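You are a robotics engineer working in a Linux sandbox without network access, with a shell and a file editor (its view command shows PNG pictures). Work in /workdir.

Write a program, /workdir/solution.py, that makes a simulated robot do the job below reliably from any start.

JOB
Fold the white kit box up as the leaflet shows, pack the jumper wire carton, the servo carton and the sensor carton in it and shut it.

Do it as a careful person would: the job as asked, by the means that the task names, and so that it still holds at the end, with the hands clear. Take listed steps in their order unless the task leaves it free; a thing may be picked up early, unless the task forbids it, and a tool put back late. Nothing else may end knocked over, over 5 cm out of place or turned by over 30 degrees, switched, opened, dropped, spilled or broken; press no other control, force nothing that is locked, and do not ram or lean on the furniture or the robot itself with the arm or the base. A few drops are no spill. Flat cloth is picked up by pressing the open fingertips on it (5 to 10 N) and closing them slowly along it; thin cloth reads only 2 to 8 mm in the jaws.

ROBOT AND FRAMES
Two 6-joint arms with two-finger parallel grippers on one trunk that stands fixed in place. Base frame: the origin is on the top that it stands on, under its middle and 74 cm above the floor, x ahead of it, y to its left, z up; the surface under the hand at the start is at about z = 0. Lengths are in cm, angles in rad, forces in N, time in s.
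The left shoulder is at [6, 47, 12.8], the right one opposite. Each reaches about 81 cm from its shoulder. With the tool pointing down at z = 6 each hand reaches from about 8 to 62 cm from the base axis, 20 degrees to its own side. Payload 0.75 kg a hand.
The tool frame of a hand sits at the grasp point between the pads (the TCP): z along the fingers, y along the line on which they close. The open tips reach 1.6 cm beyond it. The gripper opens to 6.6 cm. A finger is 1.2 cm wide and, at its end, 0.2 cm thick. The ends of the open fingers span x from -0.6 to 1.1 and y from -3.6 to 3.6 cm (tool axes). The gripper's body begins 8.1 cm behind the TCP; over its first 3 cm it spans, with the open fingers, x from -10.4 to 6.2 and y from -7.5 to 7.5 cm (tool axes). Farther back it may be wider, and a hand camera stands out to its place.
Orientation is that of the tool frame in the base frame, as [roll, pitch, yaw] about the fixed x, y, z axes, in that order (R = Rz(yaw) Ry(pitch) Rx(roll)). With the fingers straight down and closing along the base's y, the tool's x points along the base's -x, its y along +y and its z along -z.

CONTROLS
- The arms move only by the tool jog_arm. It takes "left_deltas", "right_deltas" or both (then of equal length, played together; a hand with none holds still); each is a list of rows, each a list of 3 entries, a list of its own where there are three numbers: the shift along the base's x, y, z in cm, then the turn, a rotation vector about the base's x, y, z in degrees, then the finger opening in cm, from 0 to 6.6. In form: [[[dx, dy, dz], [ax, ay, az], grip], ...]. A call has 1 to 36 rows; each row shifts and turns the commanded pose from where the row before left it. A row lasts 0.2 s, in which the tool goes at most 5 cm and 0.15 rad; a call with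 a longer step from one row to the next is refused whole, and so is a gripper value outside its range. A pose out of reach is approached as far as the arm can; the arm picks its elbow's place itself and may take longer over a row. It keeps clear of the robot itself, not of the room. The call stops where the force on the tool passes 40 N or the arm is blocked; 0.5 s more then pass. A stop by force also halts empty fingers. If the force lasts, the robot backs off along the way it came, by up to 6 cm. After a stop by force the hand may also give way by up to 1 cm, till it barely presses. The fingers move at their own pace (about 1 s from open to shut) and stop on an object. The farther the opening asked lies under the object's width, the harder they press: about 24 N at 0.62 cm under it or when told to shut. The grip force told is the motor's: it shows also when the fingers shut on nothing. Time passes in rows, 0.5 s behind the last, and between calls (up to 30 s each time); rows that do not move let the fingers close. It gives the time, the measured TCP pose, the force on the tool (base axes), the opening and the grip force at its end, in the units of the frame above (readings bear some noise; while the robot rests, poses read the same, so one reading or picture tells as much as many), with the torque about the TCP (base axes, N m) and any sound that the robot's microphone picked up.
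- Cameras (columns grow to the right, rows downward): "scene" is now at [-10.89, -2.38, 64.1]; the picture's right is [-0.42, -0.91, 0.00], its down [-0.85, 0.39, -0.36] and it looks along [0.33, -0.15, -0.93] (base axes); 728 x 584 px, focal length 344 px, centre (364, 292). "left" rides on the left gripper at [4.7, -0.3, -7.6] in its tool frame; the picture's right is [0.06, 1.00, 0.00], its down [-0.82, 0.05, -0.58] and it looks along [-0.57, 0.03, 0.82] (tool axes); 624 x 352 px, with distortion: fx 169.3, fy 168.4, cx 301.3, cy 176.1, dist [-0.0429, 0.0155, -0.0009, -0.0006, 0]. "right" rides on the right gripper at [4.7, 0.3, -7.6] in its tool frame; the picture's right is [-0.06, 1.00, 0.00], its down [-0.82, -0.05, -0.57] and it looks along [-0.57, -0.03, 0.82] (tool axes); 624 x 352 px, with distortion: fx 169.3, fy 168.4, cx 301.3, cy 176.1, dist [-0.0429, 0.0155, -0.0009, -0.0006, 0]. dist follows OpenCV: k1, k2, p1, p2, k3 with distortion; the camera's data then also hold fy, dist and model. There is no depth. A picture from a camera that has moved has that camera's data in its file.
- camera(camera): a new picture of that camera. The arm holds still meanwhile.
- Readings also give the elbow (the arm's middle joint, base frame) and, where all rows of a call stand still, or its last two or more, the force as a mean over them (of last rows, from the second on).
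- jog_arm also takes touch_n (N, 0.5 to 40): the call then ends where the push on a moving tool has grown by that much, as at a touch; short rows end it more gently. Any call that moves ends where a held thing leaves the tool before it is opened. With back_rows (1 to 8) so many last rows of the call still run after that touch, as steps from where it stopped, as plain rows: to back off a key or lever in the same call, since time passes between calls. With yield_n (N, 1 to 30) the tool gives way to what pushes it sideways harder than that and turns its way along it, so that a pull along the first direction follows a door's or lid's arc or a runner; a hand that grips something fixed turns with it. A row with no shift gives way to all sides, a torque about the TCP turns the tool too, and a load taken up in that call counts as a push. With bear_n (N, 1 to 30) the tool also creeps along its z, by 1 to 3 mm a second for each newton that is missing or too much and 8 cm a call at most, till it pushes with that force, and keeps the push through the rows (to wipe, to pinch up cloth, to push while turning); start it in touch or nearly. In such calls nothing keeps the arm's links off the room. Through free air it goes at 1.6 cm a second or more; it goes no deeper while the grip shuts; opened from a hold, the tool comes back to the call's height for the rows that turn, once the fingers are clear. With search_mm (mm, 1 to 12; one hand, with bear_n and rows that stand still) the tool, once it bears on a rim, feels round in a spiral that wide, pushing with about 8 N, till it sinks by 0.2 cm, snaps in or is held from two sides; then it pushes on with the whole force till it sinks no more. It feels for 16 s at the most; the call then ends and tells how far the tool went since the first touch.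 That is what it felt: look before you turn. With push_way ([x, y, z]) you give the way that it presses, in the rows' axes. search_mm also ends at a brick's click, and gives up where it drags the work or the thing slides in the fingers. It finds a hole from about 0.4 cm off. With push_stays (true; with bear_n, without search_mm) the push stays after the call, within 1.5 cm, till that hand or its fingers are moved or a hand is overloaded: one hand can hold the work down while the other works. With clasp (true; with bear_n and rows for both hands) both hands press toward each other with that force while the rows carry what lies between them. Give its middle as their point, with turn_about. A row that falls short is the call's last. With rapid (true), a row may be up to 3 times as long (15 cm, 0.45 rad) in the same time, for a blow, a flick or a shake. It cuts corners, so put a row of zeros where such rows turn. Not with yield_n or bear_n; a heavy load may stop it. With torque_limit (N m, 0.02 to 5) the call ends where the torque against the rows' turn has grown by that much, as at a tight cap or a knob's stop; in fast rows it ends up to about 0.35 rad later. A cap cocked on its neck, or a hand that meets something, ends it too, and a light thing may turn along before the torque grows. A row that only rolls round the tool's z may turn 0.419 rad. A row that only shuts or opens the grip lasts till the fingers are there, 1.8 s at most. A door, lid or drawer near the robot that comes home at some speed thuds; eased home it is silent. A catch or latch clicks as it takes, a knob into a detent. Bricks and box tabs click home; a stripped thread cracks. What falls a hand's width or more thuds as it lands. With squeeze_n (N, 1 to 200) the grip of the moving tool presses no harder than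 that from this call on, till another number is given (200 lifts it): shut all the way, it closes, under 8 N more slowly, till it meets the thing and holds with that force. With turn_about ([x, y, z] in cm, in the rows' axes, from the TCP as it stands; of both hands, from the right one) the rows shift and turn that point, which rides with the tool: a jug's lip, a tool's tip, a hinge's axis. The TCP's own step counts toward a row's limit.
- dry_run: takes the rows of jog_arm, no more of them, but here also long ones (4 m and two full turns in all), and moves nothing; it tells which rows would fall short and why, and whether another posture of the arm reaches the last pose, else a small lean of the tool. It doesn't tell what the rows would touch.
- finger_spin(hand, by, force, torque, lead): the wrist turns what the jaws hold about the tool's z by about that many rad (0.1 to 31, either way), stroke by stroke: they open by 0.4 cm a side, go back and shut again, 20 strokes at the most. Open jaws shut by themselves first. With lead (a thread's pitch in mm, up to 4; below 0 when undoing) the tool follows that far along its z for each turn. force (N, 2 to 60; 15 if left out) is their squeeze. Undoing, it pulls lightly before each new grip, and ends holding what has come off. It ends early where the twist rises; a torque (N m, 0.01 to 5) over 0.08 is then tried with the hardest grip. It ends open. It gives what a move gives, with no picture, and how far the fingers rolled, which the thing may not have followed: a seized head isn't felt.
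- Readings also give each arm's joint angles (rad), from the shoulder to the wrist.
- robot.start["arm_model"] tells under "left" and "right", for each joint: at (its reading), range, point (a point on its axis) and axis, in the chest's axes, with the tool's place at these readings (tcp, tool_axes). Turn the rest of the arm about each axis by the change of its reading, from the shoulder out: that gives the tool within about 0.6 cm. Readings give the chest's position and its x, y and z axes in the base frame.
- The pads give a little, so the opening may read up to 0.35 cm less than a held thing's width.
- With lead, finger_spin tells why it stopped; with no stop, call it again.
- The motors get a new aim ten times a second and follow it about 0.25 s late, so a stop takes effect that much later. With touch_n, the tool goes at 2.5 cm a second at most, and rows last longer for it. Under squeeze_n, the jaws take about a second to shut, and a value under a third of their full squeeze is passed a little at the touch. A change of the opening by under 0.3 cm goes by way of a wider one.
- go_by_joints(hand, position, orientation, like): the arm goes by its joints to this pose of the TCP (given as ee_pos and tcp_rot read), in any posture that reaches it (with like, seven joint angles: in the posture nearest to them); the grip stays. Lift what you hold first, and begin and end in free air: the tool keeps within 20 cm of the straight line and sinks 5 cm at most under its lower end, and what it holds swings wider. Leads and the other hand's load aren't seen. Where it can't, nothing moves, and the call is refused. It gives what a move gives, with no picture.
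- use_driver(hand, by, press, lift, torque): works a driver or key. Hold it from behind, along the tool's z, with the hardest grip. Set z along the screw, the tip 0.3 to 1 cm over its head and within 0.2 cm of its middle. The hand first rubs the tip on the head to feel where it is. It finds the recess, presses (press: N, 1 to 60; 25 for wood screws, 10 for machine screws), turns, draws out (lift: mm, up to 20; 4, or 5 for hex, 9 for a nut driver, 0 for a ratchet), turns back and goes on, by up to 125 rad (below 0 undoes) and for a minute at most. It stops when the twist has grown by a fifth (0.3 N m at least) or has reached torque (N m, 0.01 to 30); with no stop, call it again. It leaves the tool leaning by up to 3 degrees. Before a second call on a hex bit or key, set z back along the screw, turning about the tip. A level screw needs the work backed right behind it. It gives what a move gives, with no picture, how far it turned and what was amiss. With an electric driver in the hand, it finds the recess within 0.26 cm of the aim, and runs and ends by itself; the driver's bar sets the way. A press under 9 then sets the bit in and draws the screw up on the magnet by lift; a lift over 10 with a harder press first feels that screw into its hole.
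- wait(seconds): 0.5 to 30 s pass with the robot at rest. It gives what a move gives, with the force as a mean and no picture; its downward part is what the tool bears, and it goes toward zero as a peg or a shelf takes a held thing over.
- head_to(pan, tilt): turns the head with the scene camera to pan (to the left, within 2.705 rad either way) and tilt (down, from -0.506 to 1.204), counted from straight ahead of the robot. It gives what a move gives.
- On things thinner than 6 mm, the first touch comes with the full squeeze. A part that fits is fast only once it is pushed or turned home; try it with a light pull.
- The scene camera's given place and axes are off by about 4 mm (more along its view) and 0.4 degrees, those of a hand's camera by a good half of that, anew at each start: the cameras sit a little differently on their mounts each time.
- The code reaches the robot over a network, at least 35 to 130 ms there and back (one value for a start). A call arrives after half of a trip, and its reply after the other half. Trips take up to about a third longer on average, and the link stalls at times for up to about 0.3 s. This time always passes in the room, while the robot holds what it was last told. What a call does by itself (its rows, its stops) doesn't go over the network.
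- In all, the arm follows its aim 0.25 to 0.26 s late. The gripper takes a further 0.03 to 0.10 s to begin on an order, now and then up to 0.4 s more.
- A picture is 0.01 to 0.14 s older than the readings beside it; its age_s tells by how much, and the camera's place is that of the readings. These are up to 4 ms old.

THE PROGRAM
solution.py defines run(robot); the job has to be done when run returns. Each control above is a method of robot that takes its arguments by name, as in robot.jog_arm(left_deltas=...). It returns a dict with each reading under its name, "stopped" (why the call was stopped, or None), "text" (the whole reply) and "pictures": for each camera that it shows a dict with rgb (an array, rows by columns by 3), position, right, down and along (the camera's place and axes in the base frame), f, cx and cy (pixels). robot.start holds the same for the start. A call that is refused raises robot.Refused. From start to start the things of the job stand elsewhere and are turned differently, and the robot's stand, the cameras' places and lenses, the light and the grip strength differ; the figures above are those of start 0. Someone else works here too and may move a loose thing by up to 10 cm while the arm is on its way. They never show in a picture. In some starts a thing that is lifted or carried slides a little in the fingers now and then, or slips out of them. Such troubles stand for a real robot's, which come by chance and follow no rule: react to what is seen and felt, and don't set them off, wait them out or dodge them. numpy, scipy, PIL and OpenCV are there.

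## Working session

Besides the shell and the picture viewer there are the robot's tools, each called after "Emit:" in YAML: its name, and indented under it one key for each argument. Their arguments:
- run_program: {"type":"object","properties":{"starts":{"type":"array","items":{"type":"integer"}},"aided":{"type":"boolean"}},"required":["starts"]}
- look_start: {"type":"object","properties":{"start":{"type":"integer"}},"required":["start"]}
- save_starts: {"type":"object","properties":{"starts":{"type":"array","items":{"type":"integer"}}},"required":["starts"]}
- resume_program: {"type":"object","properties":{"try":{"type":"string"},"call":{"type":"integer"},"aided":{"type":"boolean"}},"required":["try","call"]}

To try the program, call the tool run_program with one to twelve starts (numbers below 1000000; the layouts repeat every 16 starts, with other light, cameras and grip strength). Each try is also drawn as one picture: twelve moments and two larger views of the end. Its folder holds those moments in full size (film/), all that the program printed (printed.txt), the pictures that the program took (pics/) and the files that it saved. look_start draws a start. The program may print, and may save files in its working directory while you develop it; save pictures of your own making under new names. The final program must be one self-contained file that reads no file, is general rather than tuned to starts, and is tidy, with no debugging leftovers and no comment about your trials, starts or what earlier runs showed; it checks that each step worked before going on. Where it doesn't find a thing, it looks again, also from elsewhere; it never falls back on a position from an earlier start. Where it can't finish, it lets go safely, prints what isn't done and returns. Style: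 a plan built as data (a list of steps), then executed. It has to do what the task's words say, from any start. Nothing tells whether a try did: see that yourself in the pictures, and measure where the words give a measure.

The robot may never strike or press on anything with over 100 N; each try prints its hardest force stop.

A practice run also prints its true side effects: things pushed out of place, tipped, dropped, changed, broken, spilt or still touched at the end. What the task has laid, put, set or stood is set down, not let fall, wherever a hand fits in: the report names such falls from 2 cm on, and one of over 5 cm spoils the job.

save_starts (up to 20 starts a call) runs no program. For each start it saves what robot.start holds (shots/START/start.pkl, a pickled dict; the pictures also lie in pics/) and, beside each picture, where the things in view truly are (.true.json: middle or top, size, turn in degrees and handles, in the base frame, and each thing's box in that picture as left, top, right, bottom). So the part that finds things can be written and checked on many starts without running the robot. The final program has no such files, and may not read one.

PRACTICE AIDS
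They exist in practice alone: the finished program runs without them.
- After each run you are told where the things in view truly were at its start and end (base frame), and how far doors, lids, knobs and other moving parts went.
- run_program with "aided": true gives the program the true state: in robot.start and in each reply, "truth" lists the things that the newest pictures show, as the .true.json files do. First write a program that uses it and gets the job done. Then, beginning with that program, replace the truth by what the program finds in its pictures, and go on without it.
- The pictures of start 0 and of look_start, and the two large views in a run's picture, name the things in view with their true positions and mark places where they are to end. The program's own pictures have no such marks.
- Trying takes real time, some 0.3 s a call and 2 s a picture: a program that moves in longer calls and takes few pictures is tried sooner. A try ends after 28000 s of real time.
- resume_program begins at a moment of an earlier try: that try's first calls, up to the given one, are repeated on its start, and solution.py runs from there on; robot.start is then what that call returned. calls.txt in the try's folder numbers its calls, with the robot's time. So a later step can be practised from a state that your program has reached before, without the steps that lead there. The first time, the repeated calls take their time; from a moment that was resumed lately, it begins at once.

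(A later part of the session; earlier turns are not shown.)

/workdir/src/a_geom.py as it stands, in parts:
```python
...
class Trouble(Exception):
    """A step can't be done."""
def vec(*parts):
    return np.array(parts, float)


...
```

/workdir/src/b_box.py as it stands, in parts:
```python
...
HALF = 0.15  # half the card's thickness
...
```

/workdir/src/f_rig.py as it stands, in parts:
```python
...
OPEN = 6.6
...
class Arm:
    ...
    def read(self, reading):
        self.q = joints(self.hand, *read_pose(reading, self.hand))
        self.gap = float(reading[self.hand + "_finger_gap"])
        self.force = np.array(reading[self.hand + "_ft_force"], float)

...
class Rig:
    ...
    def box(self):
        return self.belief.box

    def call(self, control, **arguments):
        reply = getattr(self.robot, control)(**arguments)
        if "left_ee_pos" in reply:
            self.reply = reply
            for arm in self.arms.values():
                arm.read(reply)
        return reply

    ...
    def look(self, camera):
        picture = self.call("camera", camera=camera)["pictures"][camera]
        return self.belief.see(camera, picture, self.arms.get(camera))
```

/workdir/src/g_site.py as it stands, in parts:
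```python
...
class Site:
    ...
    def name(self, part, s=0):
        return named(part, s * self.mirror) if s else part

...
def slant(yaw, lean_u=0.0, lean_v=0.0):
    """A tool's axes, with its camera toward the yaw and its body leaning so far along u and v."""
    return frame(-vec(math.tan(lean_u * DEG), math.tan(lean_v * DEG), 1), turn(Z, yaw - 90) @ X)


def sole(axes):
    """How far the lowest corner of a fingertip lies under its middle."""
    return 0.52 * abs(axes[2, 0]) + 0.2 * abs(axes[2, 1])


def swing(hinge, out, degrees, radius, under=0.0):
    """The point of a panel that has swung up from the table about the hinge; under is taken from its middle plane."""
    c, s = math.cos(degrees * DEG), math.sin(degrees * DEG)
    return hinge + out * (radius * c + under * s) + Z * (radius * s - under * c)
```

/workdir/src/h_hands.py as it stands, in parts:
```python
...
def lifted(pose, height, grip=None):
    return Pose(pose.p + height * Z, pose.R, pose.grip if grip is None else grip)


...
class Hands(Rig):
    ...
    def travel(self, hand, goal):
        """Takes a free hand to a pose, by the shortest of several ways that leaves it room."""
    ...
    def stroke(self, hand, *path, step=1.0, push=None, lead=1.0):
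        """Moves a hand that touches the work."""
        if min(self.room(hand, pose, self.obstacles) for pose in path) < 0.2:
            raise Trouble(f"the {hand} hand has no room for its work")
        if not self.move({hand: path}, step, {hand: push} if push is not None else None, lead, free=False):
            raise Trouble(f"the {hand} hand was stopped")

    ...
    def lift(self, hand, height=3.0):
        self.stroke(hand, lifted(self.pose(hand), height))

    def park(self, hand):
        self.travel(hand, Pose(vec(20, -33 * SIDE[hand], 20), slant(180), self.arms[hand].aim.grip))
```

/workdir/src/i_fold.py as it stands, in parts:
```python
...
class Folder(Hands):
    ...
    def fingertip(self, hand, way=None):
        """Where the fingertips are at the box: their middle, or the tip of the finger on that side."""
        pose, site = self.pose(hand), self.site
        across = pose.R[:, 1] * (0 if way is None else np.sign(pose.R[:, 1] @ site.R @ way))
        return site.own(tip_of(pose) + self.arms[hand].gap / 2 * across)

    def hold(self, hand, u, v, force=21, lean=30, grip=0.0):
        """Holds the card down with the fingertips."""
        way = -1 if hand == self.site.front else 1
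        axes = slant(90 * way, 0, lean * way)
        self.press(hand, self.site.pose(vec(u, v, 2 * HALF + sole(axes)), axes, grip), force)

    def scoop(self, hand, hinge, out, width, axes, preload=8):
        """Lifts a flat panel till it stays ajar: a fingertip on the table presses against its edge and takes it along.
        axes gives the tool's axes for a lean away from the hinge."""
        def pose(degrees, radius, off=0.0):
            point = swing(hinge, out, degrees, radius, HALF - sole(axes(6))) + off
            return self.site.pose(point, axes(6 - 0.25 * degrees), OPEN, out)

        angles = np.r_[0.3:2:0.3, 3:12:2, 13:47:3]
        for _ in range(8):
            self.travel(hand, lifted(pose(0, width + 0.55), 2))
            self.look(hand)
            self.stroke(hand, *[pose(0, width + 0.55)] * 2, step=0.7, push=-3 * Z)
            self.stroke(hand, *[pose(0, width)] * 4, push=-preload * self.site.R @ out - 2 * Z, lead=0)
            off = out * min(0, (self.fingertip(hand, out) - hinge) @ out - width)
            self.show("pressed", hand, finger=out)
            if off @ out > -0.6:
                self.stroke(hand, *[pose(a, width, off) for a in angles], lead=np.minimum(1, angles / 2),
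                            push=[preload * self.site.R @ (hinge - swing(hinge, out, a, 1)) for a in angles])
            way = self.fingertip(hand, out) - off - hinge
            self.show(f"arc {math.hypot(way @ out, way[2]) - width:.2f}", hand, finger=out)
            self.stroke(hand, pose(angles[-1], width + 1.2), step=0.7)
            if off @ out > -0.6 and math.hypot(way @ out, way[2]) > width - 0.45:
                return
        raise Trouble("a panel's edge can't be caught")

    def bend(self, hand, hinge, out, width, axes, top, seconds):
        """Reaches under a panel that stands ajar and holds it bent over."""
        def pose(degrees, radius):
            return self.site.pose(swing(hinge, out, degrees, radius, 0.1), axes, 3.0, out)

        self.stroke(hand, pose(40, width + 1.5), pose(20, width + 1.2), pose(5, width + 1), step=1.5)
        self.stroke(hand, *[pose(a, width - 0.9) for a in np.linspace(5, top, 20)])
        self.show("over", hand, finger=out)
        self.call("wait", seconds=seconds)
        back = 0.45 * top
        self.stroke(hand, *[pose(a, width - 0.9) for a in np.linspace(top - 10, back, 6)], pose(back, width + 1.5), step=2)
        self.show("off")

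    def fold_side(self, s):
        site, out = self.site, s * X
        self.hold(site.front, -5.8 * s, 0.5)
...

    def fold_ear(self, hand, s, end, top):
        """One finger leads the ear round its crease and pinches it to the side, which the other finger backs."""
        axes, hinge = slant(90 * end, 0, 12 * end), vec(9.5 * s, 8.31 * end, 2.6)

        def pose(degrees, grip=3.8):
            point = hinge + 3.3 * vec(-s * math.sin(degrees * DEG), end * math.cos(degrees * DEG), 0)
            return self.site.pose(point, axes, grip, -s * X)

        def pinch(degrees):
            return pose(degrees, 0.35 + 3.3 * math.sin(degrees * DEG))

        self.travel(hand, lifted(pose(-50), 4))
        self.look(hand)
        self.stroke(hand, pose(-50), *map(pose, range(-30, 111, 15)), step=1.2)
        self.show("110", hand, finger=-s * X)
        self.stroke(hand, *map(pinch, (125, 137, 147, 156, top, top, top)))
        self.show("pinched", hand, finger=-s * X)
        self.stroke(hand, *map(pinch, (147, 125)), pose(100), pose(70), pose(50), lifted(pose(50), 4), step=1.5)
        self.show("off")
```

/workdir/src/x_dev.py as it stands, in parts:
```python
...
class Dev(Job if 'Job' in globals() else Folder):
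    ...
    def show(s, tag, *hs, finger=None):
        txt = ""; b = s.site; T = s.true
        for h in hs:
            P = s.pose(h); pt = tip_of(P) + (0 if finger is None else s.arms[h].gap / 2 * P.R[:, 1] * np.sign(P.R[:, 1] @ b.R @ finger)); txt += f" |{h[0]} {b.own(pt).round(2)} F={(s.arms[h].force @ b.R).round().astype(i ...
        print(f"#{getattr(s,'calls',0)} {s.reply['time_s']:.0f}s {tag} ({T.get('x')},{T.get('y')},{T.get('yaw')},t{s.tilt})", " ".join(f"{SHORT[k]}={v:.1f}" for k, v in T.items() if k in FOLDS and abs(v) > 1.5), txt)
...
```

```bash
cd /workdir && python3 - <<'E'
s=open('/workdir/src/i_fold.py').read()
s=s[:s.index("    def scoop(")]+'''    def scoop(self, hand, hinge, out, width, axes, preload=8):
        """Lifts a flat panel so that it stays ajar: a fingertip on the table presses against its edge and takes it
        along. axes gives the tool's axes for a lean away from the hinge."""
        def pose(degrees, radius):
            point = swing(hinge, out, degrees, radius, HALF - sole(axes(6)))
            return self.site.pose(point, axes(6 - 0.25 * degrees), OPEN, out)

        self.travel(hand, lifted(pose(0, width + 0.55), 2))
        self.look(hand)
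        self.stroke(hand, *[pose(0, width + 0.55)] * 2, step=0.7, push=-3 * Z)
        self.stroke(hand, *[pose(0, width)] * 4, push=-preload * self.site.R @ out - 2 * Z, lead=0)
        self.show("pressed", hand, finger=out)
        angles = np.r_[0.3:2:0.3, 3:12:2, 13:47:3]
        self.stroke(hand, *[pose(a, width) for a in angles], lead=np.minimum(1, angles / 2),
                    push=[preload * self.site.R @ (hinge - swing(hinge, out, a, 1)) for a in angles])
        self.show("arc", hand, finger=out)
        self.stroke(hand, pose(angles[-1], width + 1.2), step=0.7)

    def bend(self, hand, name, hinge, out, width, axes, top, seconds):
        """Raises a flat panel, reaches under it and holds it bent over."""
        def pose(degrees, radius):
            return self.site.pose(swing(hinge, out, degrees, radius, 0.1), axes(26), 3.0, out)

        for _ in range(6):
            self.scoop(hand, hinge, out, width, axes)
            self.stroke(hand, pose(40, width + 1.5), pose(20, width + 1.2), pose(4, width + 1), step=1.5)
            self.stroke(hand, *[pose(a, width - 0.9) for a in np.linspace(4, top, 20)])
            self.show("over", hand, finger=out)
            if self.box.folds[name] > 60:
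                break
            self.lift(hand)
        else:
            raise Trouble(f"the edge of the {name} can't be caught")
        self.call("wait", seconds=seconds)
        back = 0.45 * top
        self.stroke(hand, *[pose(a, width - 0.9) for a in np.linspace(top - 10, back, 6)], pose(back, width + 1.5), step=2)
        self.show("off")

    def fold_side(self, s):
        site = self.site
        self.hold(site.front, -5.8 * s, 0.5)
        hinge = vec(9.15 * s, self.fingertip(site.front)[1], HALF)
        self.bend(site.back, site.name("side", s), hinge, s * X, 5.11, lambda lean: slant(90, s * lean, 6 + 0.3 * lean), 140, 30)
        self.park(site.back)
        self.lift(site.front, 5)

'''+s[s.index("    def fold_ear("):]
open('/workdir/src/i_fold.py','w').write(s)
E
./mk e6
```

```text
(no output)
```

Emit:
run_program:
  starts: [13]
  aided: true

```text
start 13: the program ran to its end; ended at 171 s after 63 calls; force stops 0; side effects: pack box is still touched; pack box left side is still touched; picture: runs/027_start13/film.png
truly, at the start (base frame, cm): white kit box middle [18.2, 14.4, 0.2], turned -1.0 degrees; jumper wire carton middle [11.3, -16.4, 0.9], turned -61.0 degrees; white kit box inside top [18.2, 14.6, 0.3], turned -1.0 degrees; servo carton middle [1.3, -18.0, 1.0], turned -139.0 degrees; sensor carton middle [31.7, -15.8, 1.0], turned 161.0 degrees; box leaflet middle [48.7, 17.8, 13.3], turned -70.0 degrees; white kit box right side middle [29.9, 14.3, 0.2], turned to 0.0 degrees (shut 90.0, open 0.0); white kit box right front ear middle [29.8, 3.0, 0.2], turned to -0.0 degrees (shut 90.0, open 0.0); white kit box inner wall middle [18.0, -2.5, 0.2], turned to -0.0 degrees (shut 90.0, open 0.0); white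 kit box right back ear middle [30.1, 25.5, 0.2], turned to 0.0 degrees (shut 90.0, open 0.0); white kit box front wall middle [18.1, 3.2, 0.2], turned to -0.0 degrees (shut 90.0, open 0.0); white kit box wall top middle [18.0, 0.3, 0.2], turned to -0.0 degrees (shut 90.0, open 0.0); white kit box back wall middle [18.4, 25.7, 0.2], turned to -0.0 degrees (shut 90.0, open 0.0); label printer power button middle [48.1, -40.2, 8.3], slid to -0.0 (shut 0.0, open 0.2); white kit box right lid wing middle [29.2, 36.6, 0.2], turned to 0.0 degrees (shut 90.0, open 0.0); white kit box left side middle [6.5, 14.6, 0.2], turned to 0.0 degrees (shut 90.0, open 0.0)
truly, at the end (base frame, cm): white kit box middle [17.5, 15.3, 0.2], turned 3.0 degrees; jumper wire carton middle [11.3, -16.4, 0.9], turned -61.0 degrees; white kit box inside top [17.5, 15.5, 0.3], turned 3.0 degrees; servo carton middle [1.3, -18.0, 1.0], turned -139.0 degrees; sensor carton middle [31.7, -15.8, 1.0], turned 161.0 degrees; white kit box left side middle [5.8, 14.7, 0.2], turned to 1.0 degrees (shut 90.0, open 0.0); white kit box right side middle [27.0, 15.9, 2.7], turned to 81.8 degrees (shut 90.0, open 0.0); white kit box left back ear middle [5.2, 25.9, 0.2], turned to 0.2 degrees (shut 90.0, open 0.0); white kit box right back ear middle [26.4, 27.0, 2.7], turned to -0.8 degrees (shut 90.0, open 0.0); white kit box left front ear middle [6.4, 3.5, 0.2], turned to 0.0 degrees (shut 90.0, open 0.0); white kit box back wall middle [16.9, 26.6, 0.2], turned to 0.1 degrees (shut 90.0, open 0.0); white kit box right front ear middle [27.6, 4.6, 2.7], turned to -0.8 degrees (shut 90.0, open 0.0); white kit box front wall middle [18.1, 4.1, 0.2], turned to 0.0 degrees (shut 90.0, open 0.0); white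 kit box wall top middle [18.3, 1.3, 0.2], turned to -0.0 degrees (shut 90.0, open 0.0); white kit box inner wall middle [18.4, -1.6, 0.2], turned to -0.0 degrees (shut 90.0, open 0.0); white kit box left lid wing middle [5.6, 37.0, 0.2], turned to 0.1 degrees (shut 90.0, open 0.0)
truly, parts that move: white kit box right side turns from 90 (shut) to 0 (open) degrees: 0 at the start, 0 to 137.4 on the way, 81.8 at the end; white kit box right front ear turns from 90 (shut) to 0 (open) degrees: -0 at the start, -6.4 to -0 on the way, -0.8 at the end; white kit box inner wall turns from 90 (shut) to 0 (open) degrees: -0 at the start, -0 to -0 on the way, -0 at the end; white kit box right back ear turns from 90 (shut) to 0 (open) degrees: 0 at the start, -6.3 to 0 on the way, -0.8 at the end; white kit box front wall turns from 90 (shut) to 0 (open) degrees: -0 at the start, -0 to 0.1 on the way, 0 at the end; white kit box wall top turns from 90 (shut) to 0 (open) degrees: -0 at the start, -0 to -0 on the way, -0 at the end; white kit box back wall turns from 90 (shut) to 0 (open) degrees: -0 at the start, -0 to 0.2 on the way, 0.1 at the end; label printer power button slides from 0 (shut) to 2 (open) mm: -0 at the start, -0 to -0 on the way, -0 at the end
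```

```bash
cd /workdir && ./last
```

```text
== /workdir/runs/027_start13
#12 23s pressed (18.3,14.7,-1.0,t0)   |l [14.37  0.02  0.15] F=[ 9 -1 -2] g=6.6
#13 28s arc (17.8,14.9,0.0,t0)   |l [12.27 -0.41  2.73] F=[  6 -11  -3] g=6.6
#16 37s over (17.8,14.9,0.0,t0)   |l [5.84 0.16 2.64] F=[10 -9 -1] g=3.0
#21 44s pressed (17.8,14.9,0.0,t0)   |l [14.38  0.02  0.1 ] F=[16 -5  6] g=6.6
#22 49s arc (17.6,15.1,1.0,t0)   |l [12.01 -0.33  2.79] F=[  9 -11  -3] g=6.6
#25 58s over (17.6,15.1,1.0,t0)   |l [5.88 0.16 2.52] F=[ 8 -8 -2] g=3.0
#30 64s pressed (17.6,15.1,1.0,t0)   |l [14.42  0.07  0.11] F=[12  0  6] g=6.6
#31 70s arc (17.4,15.3,2.0,t0)   |l [12.08 -0.46  2.75] F=[  7 -11  -4] g=6.6
#34 79s over (17.4,15.3,2.0,t0)   |l [5.88 0.04 2.5 ] F=[ 7 -8 -1] g=3.0
#39 85s pressed (17.4,15.3,2.0,t0)   |l [14.56 -0.03  0.11] F=[15 -4  7] g=6.6
#40 90s arc (17.2,15.4,3.0,t0) S+=6.6  |l [12.15 -0.37  2.76] F=[  6 -10  -5] g=6.6
#43 99s over (17.1,15.5,4.0,t0) S+=136.4 fe+=-2.6 be+=-2.6  |l [ 6.48 -0.08  2.98] F=[12 -5  6] g=3.0
#45 132s off (17.1,15.5,4.0,t0) S+=81.9 
#54 151s pressed (17.2,15.4,4.0,t0) S+=81.8  |l [-14.21   0.18   0.13] F=[-10   2   7] g=6.6
#55 156s arc (17.5,15.4,3.0,t0) S+=81.8  |l [-12.33   0.27   3.12] F=[-2  3 -7] g=6.6
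#58 165s over (17.5,15.4,3.0,t0) S+=81.8  |l [-5.86  0.13  2.78] F=[-2 -1  6] g=3.0
#63 171s pressed (17.5,15.3,3.0,t0) S+=81.8  |l [-14.21   0.29   0.07] F=[-8 -1  7] g=6.6
self.bend(site.back, site.name("side", s), hinge, s * X, 5.11, lambda lean: slant(90, s * lean, 6 + 0.3 * lean), 140, 30)
  File "solution.py", line 909, in bend
    self.scoop(hand, hinge, out, width, axes)
  File "solution.py", line 898, in scoop
    self.stroke(hand, *[pose(a, width) for a in angles], lead=np.minimum(1, angles / 2),
                push=[preload * self.site.R @ (hinge - swing(hinge, out, a, 1)) for a in angles])
  File "solution.py", line 849, in stroke
    raise Trouble(f"the {hand} hand has no room for its work")
<run_path>.Trouble: the left hand has no room for its work
```

```bash
cd /workdir; ls -la; wc -l src/*.py exp/*.py; cat mk last
```

```text
total 1640
drwxr-xr-x 10 agent agent    4096 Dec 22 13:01 .
drwxr-xr-x 22 root  root     4096 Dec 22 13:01 ..
drwxr-xr-x  2 agent agent    4096 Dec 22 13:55 __pycache__
-rw-r--r--  1 agent agent    1560 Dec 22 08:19 dev.py
drwxr-xr-x  2 agent agent    4096 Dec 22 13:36 exp
-rwxr-xr-x  1 agent agent     181 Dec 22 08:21 last
-rwxr-xr-x  1 agent agent     116 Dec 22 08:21 mk
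drwxr-xr-x  2 agent agent    4096 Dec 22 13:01 old
drwxr-xr-x  2 agent agent    4096 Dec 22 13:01 pics
drwxr-xr-x 37 agent agent    4096 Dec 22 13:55 runs
drwxr-xr-x 18 agent agent    4096 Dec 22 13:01 shots
-rw-r--r--  1 agent agent   49005 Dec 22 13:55 solution.py
drwxr-xr-x  2 agent agent    4096 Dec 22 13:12 src
drwxr-xr-x  3 agent agent    4096 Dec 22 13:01 start0
-rw-r--r--  1 agent agent 1562865 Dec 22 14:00 state.pkl
-rw-r--r--  1 agent agent     775 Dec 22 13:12 t.py
-rw-r--r--  1 agent agent     378 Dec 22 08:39 t2.py
  111 src/a_geom.py
  101 src/b_box.py
  116 src/c_view.py
  140 src/d_belief.py
   83 src/e_room.py
  183 src/f_rig.py
   49 src/g_site.py
   83 src/h_hands.py
   83 src/i_fold.py
   92 src/x_dev.py
   21 exp/e1.py
   22 exp/e2.py
   21 exp/e3.py
   14 exp/e4.py
   24 exp/e5.py
    8 exp/e6.py
   21 exp/e7.py
    7 exp/e8.py
 1179 total
#!/bin/bash
cd /workdir; cat src/[a-w]_*.py src/x_dev.py exp/$1.py > solution.py; python3 -m py_compile solution.py
#!/bin/bash
n=$(ls /workdir/runs | tail -1 | cut -c1-3)
for d in /workdir/runs/${n}_*; do echo "== $d"; cp $d/state.pkl /workdir/state.pkl 2>/dev/null; cut -c1-230 $d/out.txt; done
```

```bash
cd /workdir; cat src/a_geom.py src/b_box.py src/f_rig.py
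```

```text
"""Folds the kit box, packs the three cartons in it and shuts it.

Lengths are in cm, angles in degrees (joint angles in rad), forces in N.
"""
import math
from collections import namedtuple

import cv2
import numpy as np
from scipy.spatial.transform import Rotation

# ---------------------------------------------------------------- geometry

X, Y, Z = np.eye(3)
DEG = math.pi / 180
Pose = namedtuple("Pose", "p R grip")


class Trouble(Exception):
    """A step can't be done."""


def vec(*parts):
    return np.array(parts, float)


def norm(v):
    return float(np.linalg.norm(v))


def unit(v):
    return np.asarray(v, float) / norm(v)


def rotmat(v):
    return cv2.Rodrigues(np.asarray(v, float))[0]


def rotvec(R):
    return Rotation.from_matrix(R).as_rotvec()


def turn(axis, degrees):
    return rotmat(unit(axis) * degrees * DEG)


def frame(z, y):
    """The axes with this z whose y lies nearest to the given one."""
    z = unit(z)
    y = unit(y - z * np.dot(y, z))
    return np.column_stack([np.cross(y, z), y, z])


def twist(axis, point):
    """How space moves for each degree of a turn about the axis through the point."""
    return np.r_[np.cross(point, axis), axis] * DEG


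def twists(R, point):
    """The twists of shifts along three axes and of turns about them."""
    return np.array([np.r_[a, 0, 0, 0] for a in R.T] + [twist(a, point) for a in R.T])


# ---------------------------------------------------------------- the arms' links

HANDS = ("left", "right")
SIDE = {"left": -1, "right": 1}
UPPER, FORE, HAND, CRANK = 30.6, 30.0, 20.0, 0.197
LOWEST = vec(-3.0, -1.78, 0.15, -3.0, 0.12, -3.0)
HIGHEST = vec(3.0, 1.19, 3.05, 3.0, 2.15, 3.0)
Chain = namedtuple("Chain", "p R axes points")


def shoulder(hand):
    return vec(6, -47 * SIDE[hand], 12.8)


def chain(hand, q):
    """The tool's place and the joints' axes at these joint angles."""
    s, base = SIDE[hand], shoulder(hand)
    swing = rotmat(s * q[0] * Z)
    elbow = base + UPPER * swing @ rotmat((q[1] + CRANK) * Y) @ Z
    fore = swing @ rotmat((q[1] + q[2]) * Y)
    wrist = elbow + FORE * fore @ Z
    rolled = fore @ rotmat(s * q[3] * Z)
    R = rolled @ rotmat(q[4] * Y) @ rotmat(s * q[5] * Z)
    axes = np.array([s * Z, swing @ Y, swing @ Y, s * fore @ Z, rolled @ Y, s * R @ Z])
    return Chain(wrist + HAND * R @ Z, R, axes, np.array([base, base, elbow, wrist, wrist, wrist]))


def joints(hand, p, R):
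    """The joint angles for a pose of the tool, with the arm stretched if it is out of reach."""
    s, w = SIDE[hand], p - HAND * R @ Z - shoulder(hand)
    swing = math.atan2(w[1], w[0])
    bend = math.acos(np.clip((w @ w - UPPER ** 2 - FORE ** 2) / (2 * UPPER * FORE), -1, 1))
    lean = math.atan2(norm(w[:2]), w[2]) - math.atan2(FORE * math.sin(bend), UPPER + FORE * math.cos(bend))
    M = (rotmat(swing * Z) @ rotmat((lean + bend) * Y)).T @ R
    return vec(s * swing, lean - CRANK, bend + CRANK, s * math.atan2(M[1, 2], M[0, 2]),
               math.acos(np.clip(M[2, 2], -1, 1)), s * math.atan2(M[2, 1], -M[2, 0]))


def spare(hand, pose):
    """By how much the joints stay within their ranges at this pose (rad)."""
    q = joints(hand, pose.p, pose.R)
    return min((q - LOWEST).min(), (HIGHEST - q).min(), q[2] - CRANK - 0.2)


def levers(links, point):
    """How far the point goes for each rad of each joint, a column for each."""
    return np.cross(links.axes, point - links.points).T


# ---------------------------------------------------------------- the box

HALF = 0.15  # half the card's thickness
Panel = namedtuple("Panel", "parent at axis outline")


def mirrored(outline):
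    return [(-x, y) for x, y in outline[::-1]]


def die_cut():
    """The flat blank, x to the right and y toward the lid. Each panel hangs on its parent by a crease."""
    def across(parent, y, way, half):
        return Panel(parent, vec(0, y, 0), way * X, half + mirrored(half))

    cut = {
        "floor": across(None, 0, 1, [(9.15, -8.65), (9.15, 8.65)]),
        "front": across("floor", -8.65, -1, [(9.15, -13.76), (9.15, -8.65)]),
        "top": across("front", -13.76, -1, [(8.85, -14.45), (8.85, -13.76)]),
        "inner": across("top", -14.45, -1, [(3.35, -19.25), (3.35, -19.5), (6.7, -19.5), (6.7, -19.25),
                                            (8.55, -19.25), (8.85, -14.45)]),
        "back": across("floor", 8.65, 1, [(9.15, 8.65), (9.15, 13.74)]),
        "lid": across("back", 13.74, 1, [(8.7, 13.74), (8.7, 30.04)]),
        "flap": across("lid", 30.04, 1, [(8.2, 30.04), (7.0, 34.26)]),
    }
    for s, flip in ((1, list), (-1, mirrored)):
        side = named("side", s)
        cut[side] = Panel("floor", 9.15 * s * X, -s * Y,
                          flip([(9.15, -8.31), (14.26, -8.31), (14.26, 8.31), (9.15, 8.31)]))
        cut[named("front ear", s)] = Panel(side, -8.31 * Y, -X, flip(
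            [(9.4, -14.2), (13.1, -14.2), (14.05, -12.5), (14.05, -8.31), (9.4, -8.31)]))
        cut[named("back ear", s)] = Panel(side, 8.31 * Y, X, flip(
            [(9.4, 8.31), (14.05, 8.31), (14.05, 12.3), (13.1, 14.05), (9.4, 14.05)]))
        cut[named("wing", s)] = Panel("lid", 8.7 * s * X, -s * Y, flip(
            [(8.7, 14.4), (9.9, 15.0), (10.9, 15.9), (11.85, 17.3), (12.75, 19.1), (12.75, 27.8), (8.7, 29.4)]))
    return cut


def named(part, s):
    return ("right " if s > 0 else "left ") + part


def lineage(name):
    return [name] + lineage(PANELS[name].parent) if name else []


def rim_points(step=0.4):
    """Points along the panels' edges: panel's number, place and outward direction."""
    rows = []
    for i, panel in enumerate(PANELS.values()):
        corners = np.array([(x, y, 0) for x, y in panel.outline])
        for a, b in zip(corners, np.roll(corners, -1, 0)):
            n = int(norm(b - a) / step)
            rows += [(i, a + (b - a) * (k + 0.5) / n, np.cross(unit(b - a), Z)) for k in range(n * (n > 1))]
    return [np.array(column) for column in zip(*rows)]


PANELS = die_cut()
NAMES = list(PANELS)
FOLDS = NAMES[1:]
CARRIES = np.array([[fold in lineage(name) for fold in FOLDS] for name in NAMES])
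RIM_PANEL, RIM_AT, RIM_OUT = rim_points()


class Box:
    """The box at a place on the table, with its creases at given angles."""

    def __init__(self, x, y, yaw, folds=None):
        self.centre, self.yaw, self.R = vec(x, y, 0), yaw, turn(Z, yaw)
        self.folds = {**dict.fromkeys(FOLDS, 0.0), **(folds or {})}
        self.frames = {"floor": (self.R, vec(x, y, HALF))}
        for name in FOLDS:
            panel = PANELS[name]
            R, t = self.frames[panel.parent]
            bent = turn(panel.axis, self.folds[name])
            self.frames[name] = (R @ bent, t + R @ (panel.at - bent @ panel.at))

    def folded(self, folds):
        return Box(*self.centre[:2], self.yaw, {**self.folds, **folds})

    def at(self, point):
        """A point given in the box's axes, from the table under the floor's middle."""
        return self.centre + np.asarray(point, float) @ self.R.T

    def own(self, point):
        return (point - self.centre) @ self.R

    def on(self, name, point):
        """Where a point of the flat blank's panel is now."""
        R, t = self.frames[name]
        return np.asarray(point, float) @ R.T + t

    def corners(self, name, z=0.0):
        return self.on(name, [(x, y, z) for x, y in PANELS[name].outline])

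    def twists(self):
        """The twists of its x, y and yaw, then of its creases."""
        hinges = [twist(self.frames[n][0] @ PANELS[n].axis, self.on(n, PANELS[n].at)) for n in FOLDS]
        return np.vstack([twists(np.eye(3), self.centre)[[0, 1, 5]], hinges])


# ---------------------------------------------------------------- moving the arms

TIP = vec(0.3, 0, 1.63)  # the middle between the fingertips, in the tool's axes
OPEN = 6.6
STIFFNESS = vec(165, 250, 400, 45, 120, 20) * 100  # N cm for each rad


def tip_of(pose):
    return pose.p + pose.R @ TIP


def between(a, b, share):
    """The pose so far along the way on which the fingertips go straight."""
    R = rotmat(share * rotvec(b.R @ a.R.T)) @ a.R
    return Pose(tip_of(a) + share * (tip_of(b) - tip_of(a)) - R @ TIP, R, b.grip)


def trace(start, poses, step):
    """The path through the poses as one pose for each row."""
    out = []
    for a, b in zip([start] + poses, poses):
        angle = norm(rotvec(b.R @ a.R.T))
        n = max(1, math.ceil(max(norm(tip_of(b) - tip_of(a)) / step, angle / min(0.11, 0.1 * step)) - 0.01))
        out += [between(a, b, (k + 1) / n) for k in range(n)]
    return out


class Arm:
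    """One arm's command and readings. Its soft joints trail and sag; that is learned and given in advance."""

    def __init__(self, hand, reading):
        self.hand = hand
        self.read(reading)
        self.aim = Pose(*read_pose(reading, hand), min(OPEN, max(0.0, self.gap)))
        self.way, self.goal, self.push = np.zeros(6), self.q, np.zeros(3)
        # For each joint the trail and the sag for each 40 cm of lever, then the error of the command as kept here.
        self.servo = np.r_[vec(0.2, 0.85, 0.48, 0.2, 0.27, 0.24, 0, -1, -0.3, -0.8, -0.4, 0) * DEG, np.zeros(6)]
        self.P = np.diag(np.r_[vec(0.05, 0.25, 0.1, 0.05, 0.05, 0.05, 0, 0.2, 0.15, 0.3, 0.3, 0) * DEG, np.zeros(6)] ** 2)
        self.lost(0.6, 0.5)

    def read(self, reading):
        self.q = joints(self.hand, *read_pose(reading, self.hand))
        self.gap = float(reading[self.hand + "_finger_gap"])
        self.force = np.array(reading[self.hand + "_ft_force"], float)

    def lost(self, cm, degrees):
        """Notes that the command is known only so well."""
        self.servo[12:], self.P[12:], self.P[:, 12:] = 0, 0, 0
        self.P[12:, 12:] = np.diag(([cm] * 3 + [degrees * DEG] * 3)) ** 2

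    def command(self, q, way, push):
        """The pose to ask for, so that joints which turn this way come to rest at q and the tips push so."""
        links = chain(self.hand, q)
        torque = push @ levers(links, tip_of(links))
        lead = self.servo[:6] * way - self.servo[6:12] * levers(links, links.p)[2] / 40 + torque / STIFFNESS
        return chain(self.hand, q + lead)

    def plan(self, path, errors, push, lead):
        """The commands for a path of true poses, a row each; an empty path lets the joints rest.
        The push and the share of the trail that is given in advance may be lists, spread over the path."""
        if not path:
            if self.push.any() or not self.way.any():
                return [self.aim]
            self.way = np.zeros(6)
            return [Pose(*self.command(self.q, self.way, self.push)[:2], self.aim.grip)]
        self.begun, at, out, pushes, leads = self.q, self.q, [], np.reshape(push, (-1, 3)), np.ravel(lead)
        for k, pose in enumerate(path):
            q = joints(self.hand, pose.p, pose.R) - errors
            self.way = np.clip(self.way + (q - at) / (0.07 * DEG), -1, 1)
            force = pushes[k * len(pushes) // len(path)]
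            force = force + (self.push - force) * max(0, 1 - (k + 1) / min(3, len(path)))
            out.append(Pose(*self.command(q, self.way * leads[k * len(leads) // len(path)], force)[:2], pose.grip))
            at = q
        self.goal, self.push = at, force
        return out

    def row(self, pose):
        """The row toward this command, cut to what one row may do."""
        shift, spin = pose.p - self.aim.p, rotvec(pose.R @ self.aim.R.T)
        share = min(1, 4.9 / max(norm(shift), 1e-9), 0.148 / max(norm(spin), 1e-9))
        self.aim = Pose(self.aim.p + share * shift, rotmat(share * spin) @ self.aim.R, pose.grip)
        return [(share * shift).tolist(), (share * spin / DEG).tolist(), float(pose.grip)]

    def learn(self):
        """Corrects trail, sag and command by where a free move came to rest."""
        links = chain(self.hand, self.q)
        lever = levers(links, links.p)
        H = np.c_[np.diag(-self.way), np.diag(lever[2] / 40), np.linalg.inv(np.vstack([lever, links.axes.T]))]
        miss = self.q - joints(self.hand, self.aim.p, self.aim.R) - H @ self.servo
        sure = (np.abs(self.way) > 0.99) & ((self.q - self.begun) * self.way > 0.3 * DEG)
        scatter = np.diag(np.r_[np.zeros(12), [0.11] * 3, [0.2 * DEG] * 3] ** 2)
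        spread = H @ (self.P + scatter) @ H.T + np.diag((0.1 * DEG + np.where(sure, 0, self.servo[:6])) ** 2)
        if miss @ np.linalg.solve(spread, miss) < 25:
            gain = self.P @ H.T @ np.linalg.inv(spread)
            self.servo += gain @ miss
            self.P -= gain @ H @ self.P
            self.aim = Pose(self.aim.p + self.servo[12:15], rotmat(self.servo[15:]) @ self.aim.R, self.aim.grip)
            self.servo[12:] = 0


class Rig:
    """The robot, moved in true poses and seen through what is believed."""

    def __init__(self, robot):
        self.robot = robot
        self.arms = {hand: Arm(hand, robot.start) for hand in HANDS}
        self.belief = Belief(robot.start)
        self.reply = robot.start

    @property
    def box(self):
        return self.belief.box

    def call(self, control, **arguments):
        reply = getattr(self.robot, control)(**arguments)
        if "left_ee_pos" in reply:
            self.reply = reply
            for arm in self.arms.values():
                arm.read(reply)
        return reply

    def pose(self, hand):
        arm = self.arms[hand]
        return Pose(*chain(hand, arm.q + self.belief.errors(hand))[:2], arm.aim.grip)

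    def move(self, paths, step=3.0, push=None, lead=1.0, free=True, **options):
        """Takes each hand through its poses, so many cm a row, with the tips pushing as told for that hand.
        Gives whether the move ran to its end."""
        plans = {}
        for hand, arm in self.arms.items():
            path = trace(self.pose(hand), list(paths.get(hand, [])), step)
            if path and min(spare(hand, pose) for pose in path) < -0.03:
                raise Trouble(f"the {hand} hand can't reach where it has to go")
            plans[hand] = arm.plan(path, self.belief.errors(hand), (push or {}).get(hand, np.zeros(3)), lead)
        count = max(map(len, plans.values()))
        for first in range(0, count, 34):
            rows, aims = {hand: [] for hand in HANDS}, {hand: [self.arms[hand].aim] for hand in HANDS}
            for k in range(first, first + 36):
                wanted = {hand: plan[min(k, first + 33, len(plan) - 1)] for hand, plan in plans.items()}
                if k >= min(count, first + 34) and all(norm(wanted[h].p - self.arms[h].aim.p) < 1e-3 for h in HANDS):
                    break
                for hand, arm in self.arms.items():
                    rows[hand].append(arm.row(wanted[hand]))
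                    aims[hand].append(arm.aim)
            moving = {hand + "_deltas": rows[hand] for hand in HANDS if hand in paths or np.any(rows[hand][0][0])}
            if self.call("jog_arm", **moving, **options)["stopped"]:
                for hand in paths:
                    self.recover(hand)
                return False
        for hand in paths:
            if free and not self.arms[hand].push.any():
                self.arms[hand].learn()
        return True

    def anchor(self, hand):
        """Sets the arm's command outright, in free air, so that it is known."""
        arm = self.arms[hand]
        p, R = arm.command(arm.q, np.zeros(6), np.zeros(3))[:2]
        self.call("go_by_joints", hand=hand, position=p.tolist(),
                  orientation=Rotation.from_matrix(R).as_euler("xyz").tolist())
        arm.aim, arm.way = Pose(p, R, arm.aim.grip), np.zeros(6)
        arm.lost(0.04, 0.05)

    def bear(self, hand, extra):
        """Lets a hand that rests on something push by so much more."""
        arm = self.arms[hand]
        links = chain(hand, arm.q)
        q = joints(hand, arm.aim.p, arm.aim.R) + extra @ levers(links, tip_of(links)) / STIFFNESS
        arm.push = arm.push + extra
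        self.call("jog_arm", **{hand + "_deltas": [arm.row(Pose(*chain(hand, q)[:2], arm.aim.grip))]})

    def recover(self, hand):
        """After a stop the command lies where the hand is."""
        arm = self.arms[hand]
        arm.aim = Pose(*read_pose(self.reply, hand), arm.aim.grip)
        arm.way, arm.push = np.zeros(6), np.zeros(3)
        arm.lost(0.6, 1.0)

    def look(self, camera):
        picture = self.call("camera", camera=camera)["pictures"][camera]
        return self.belief.see(camera, picture, self.arms.get(camera))
```

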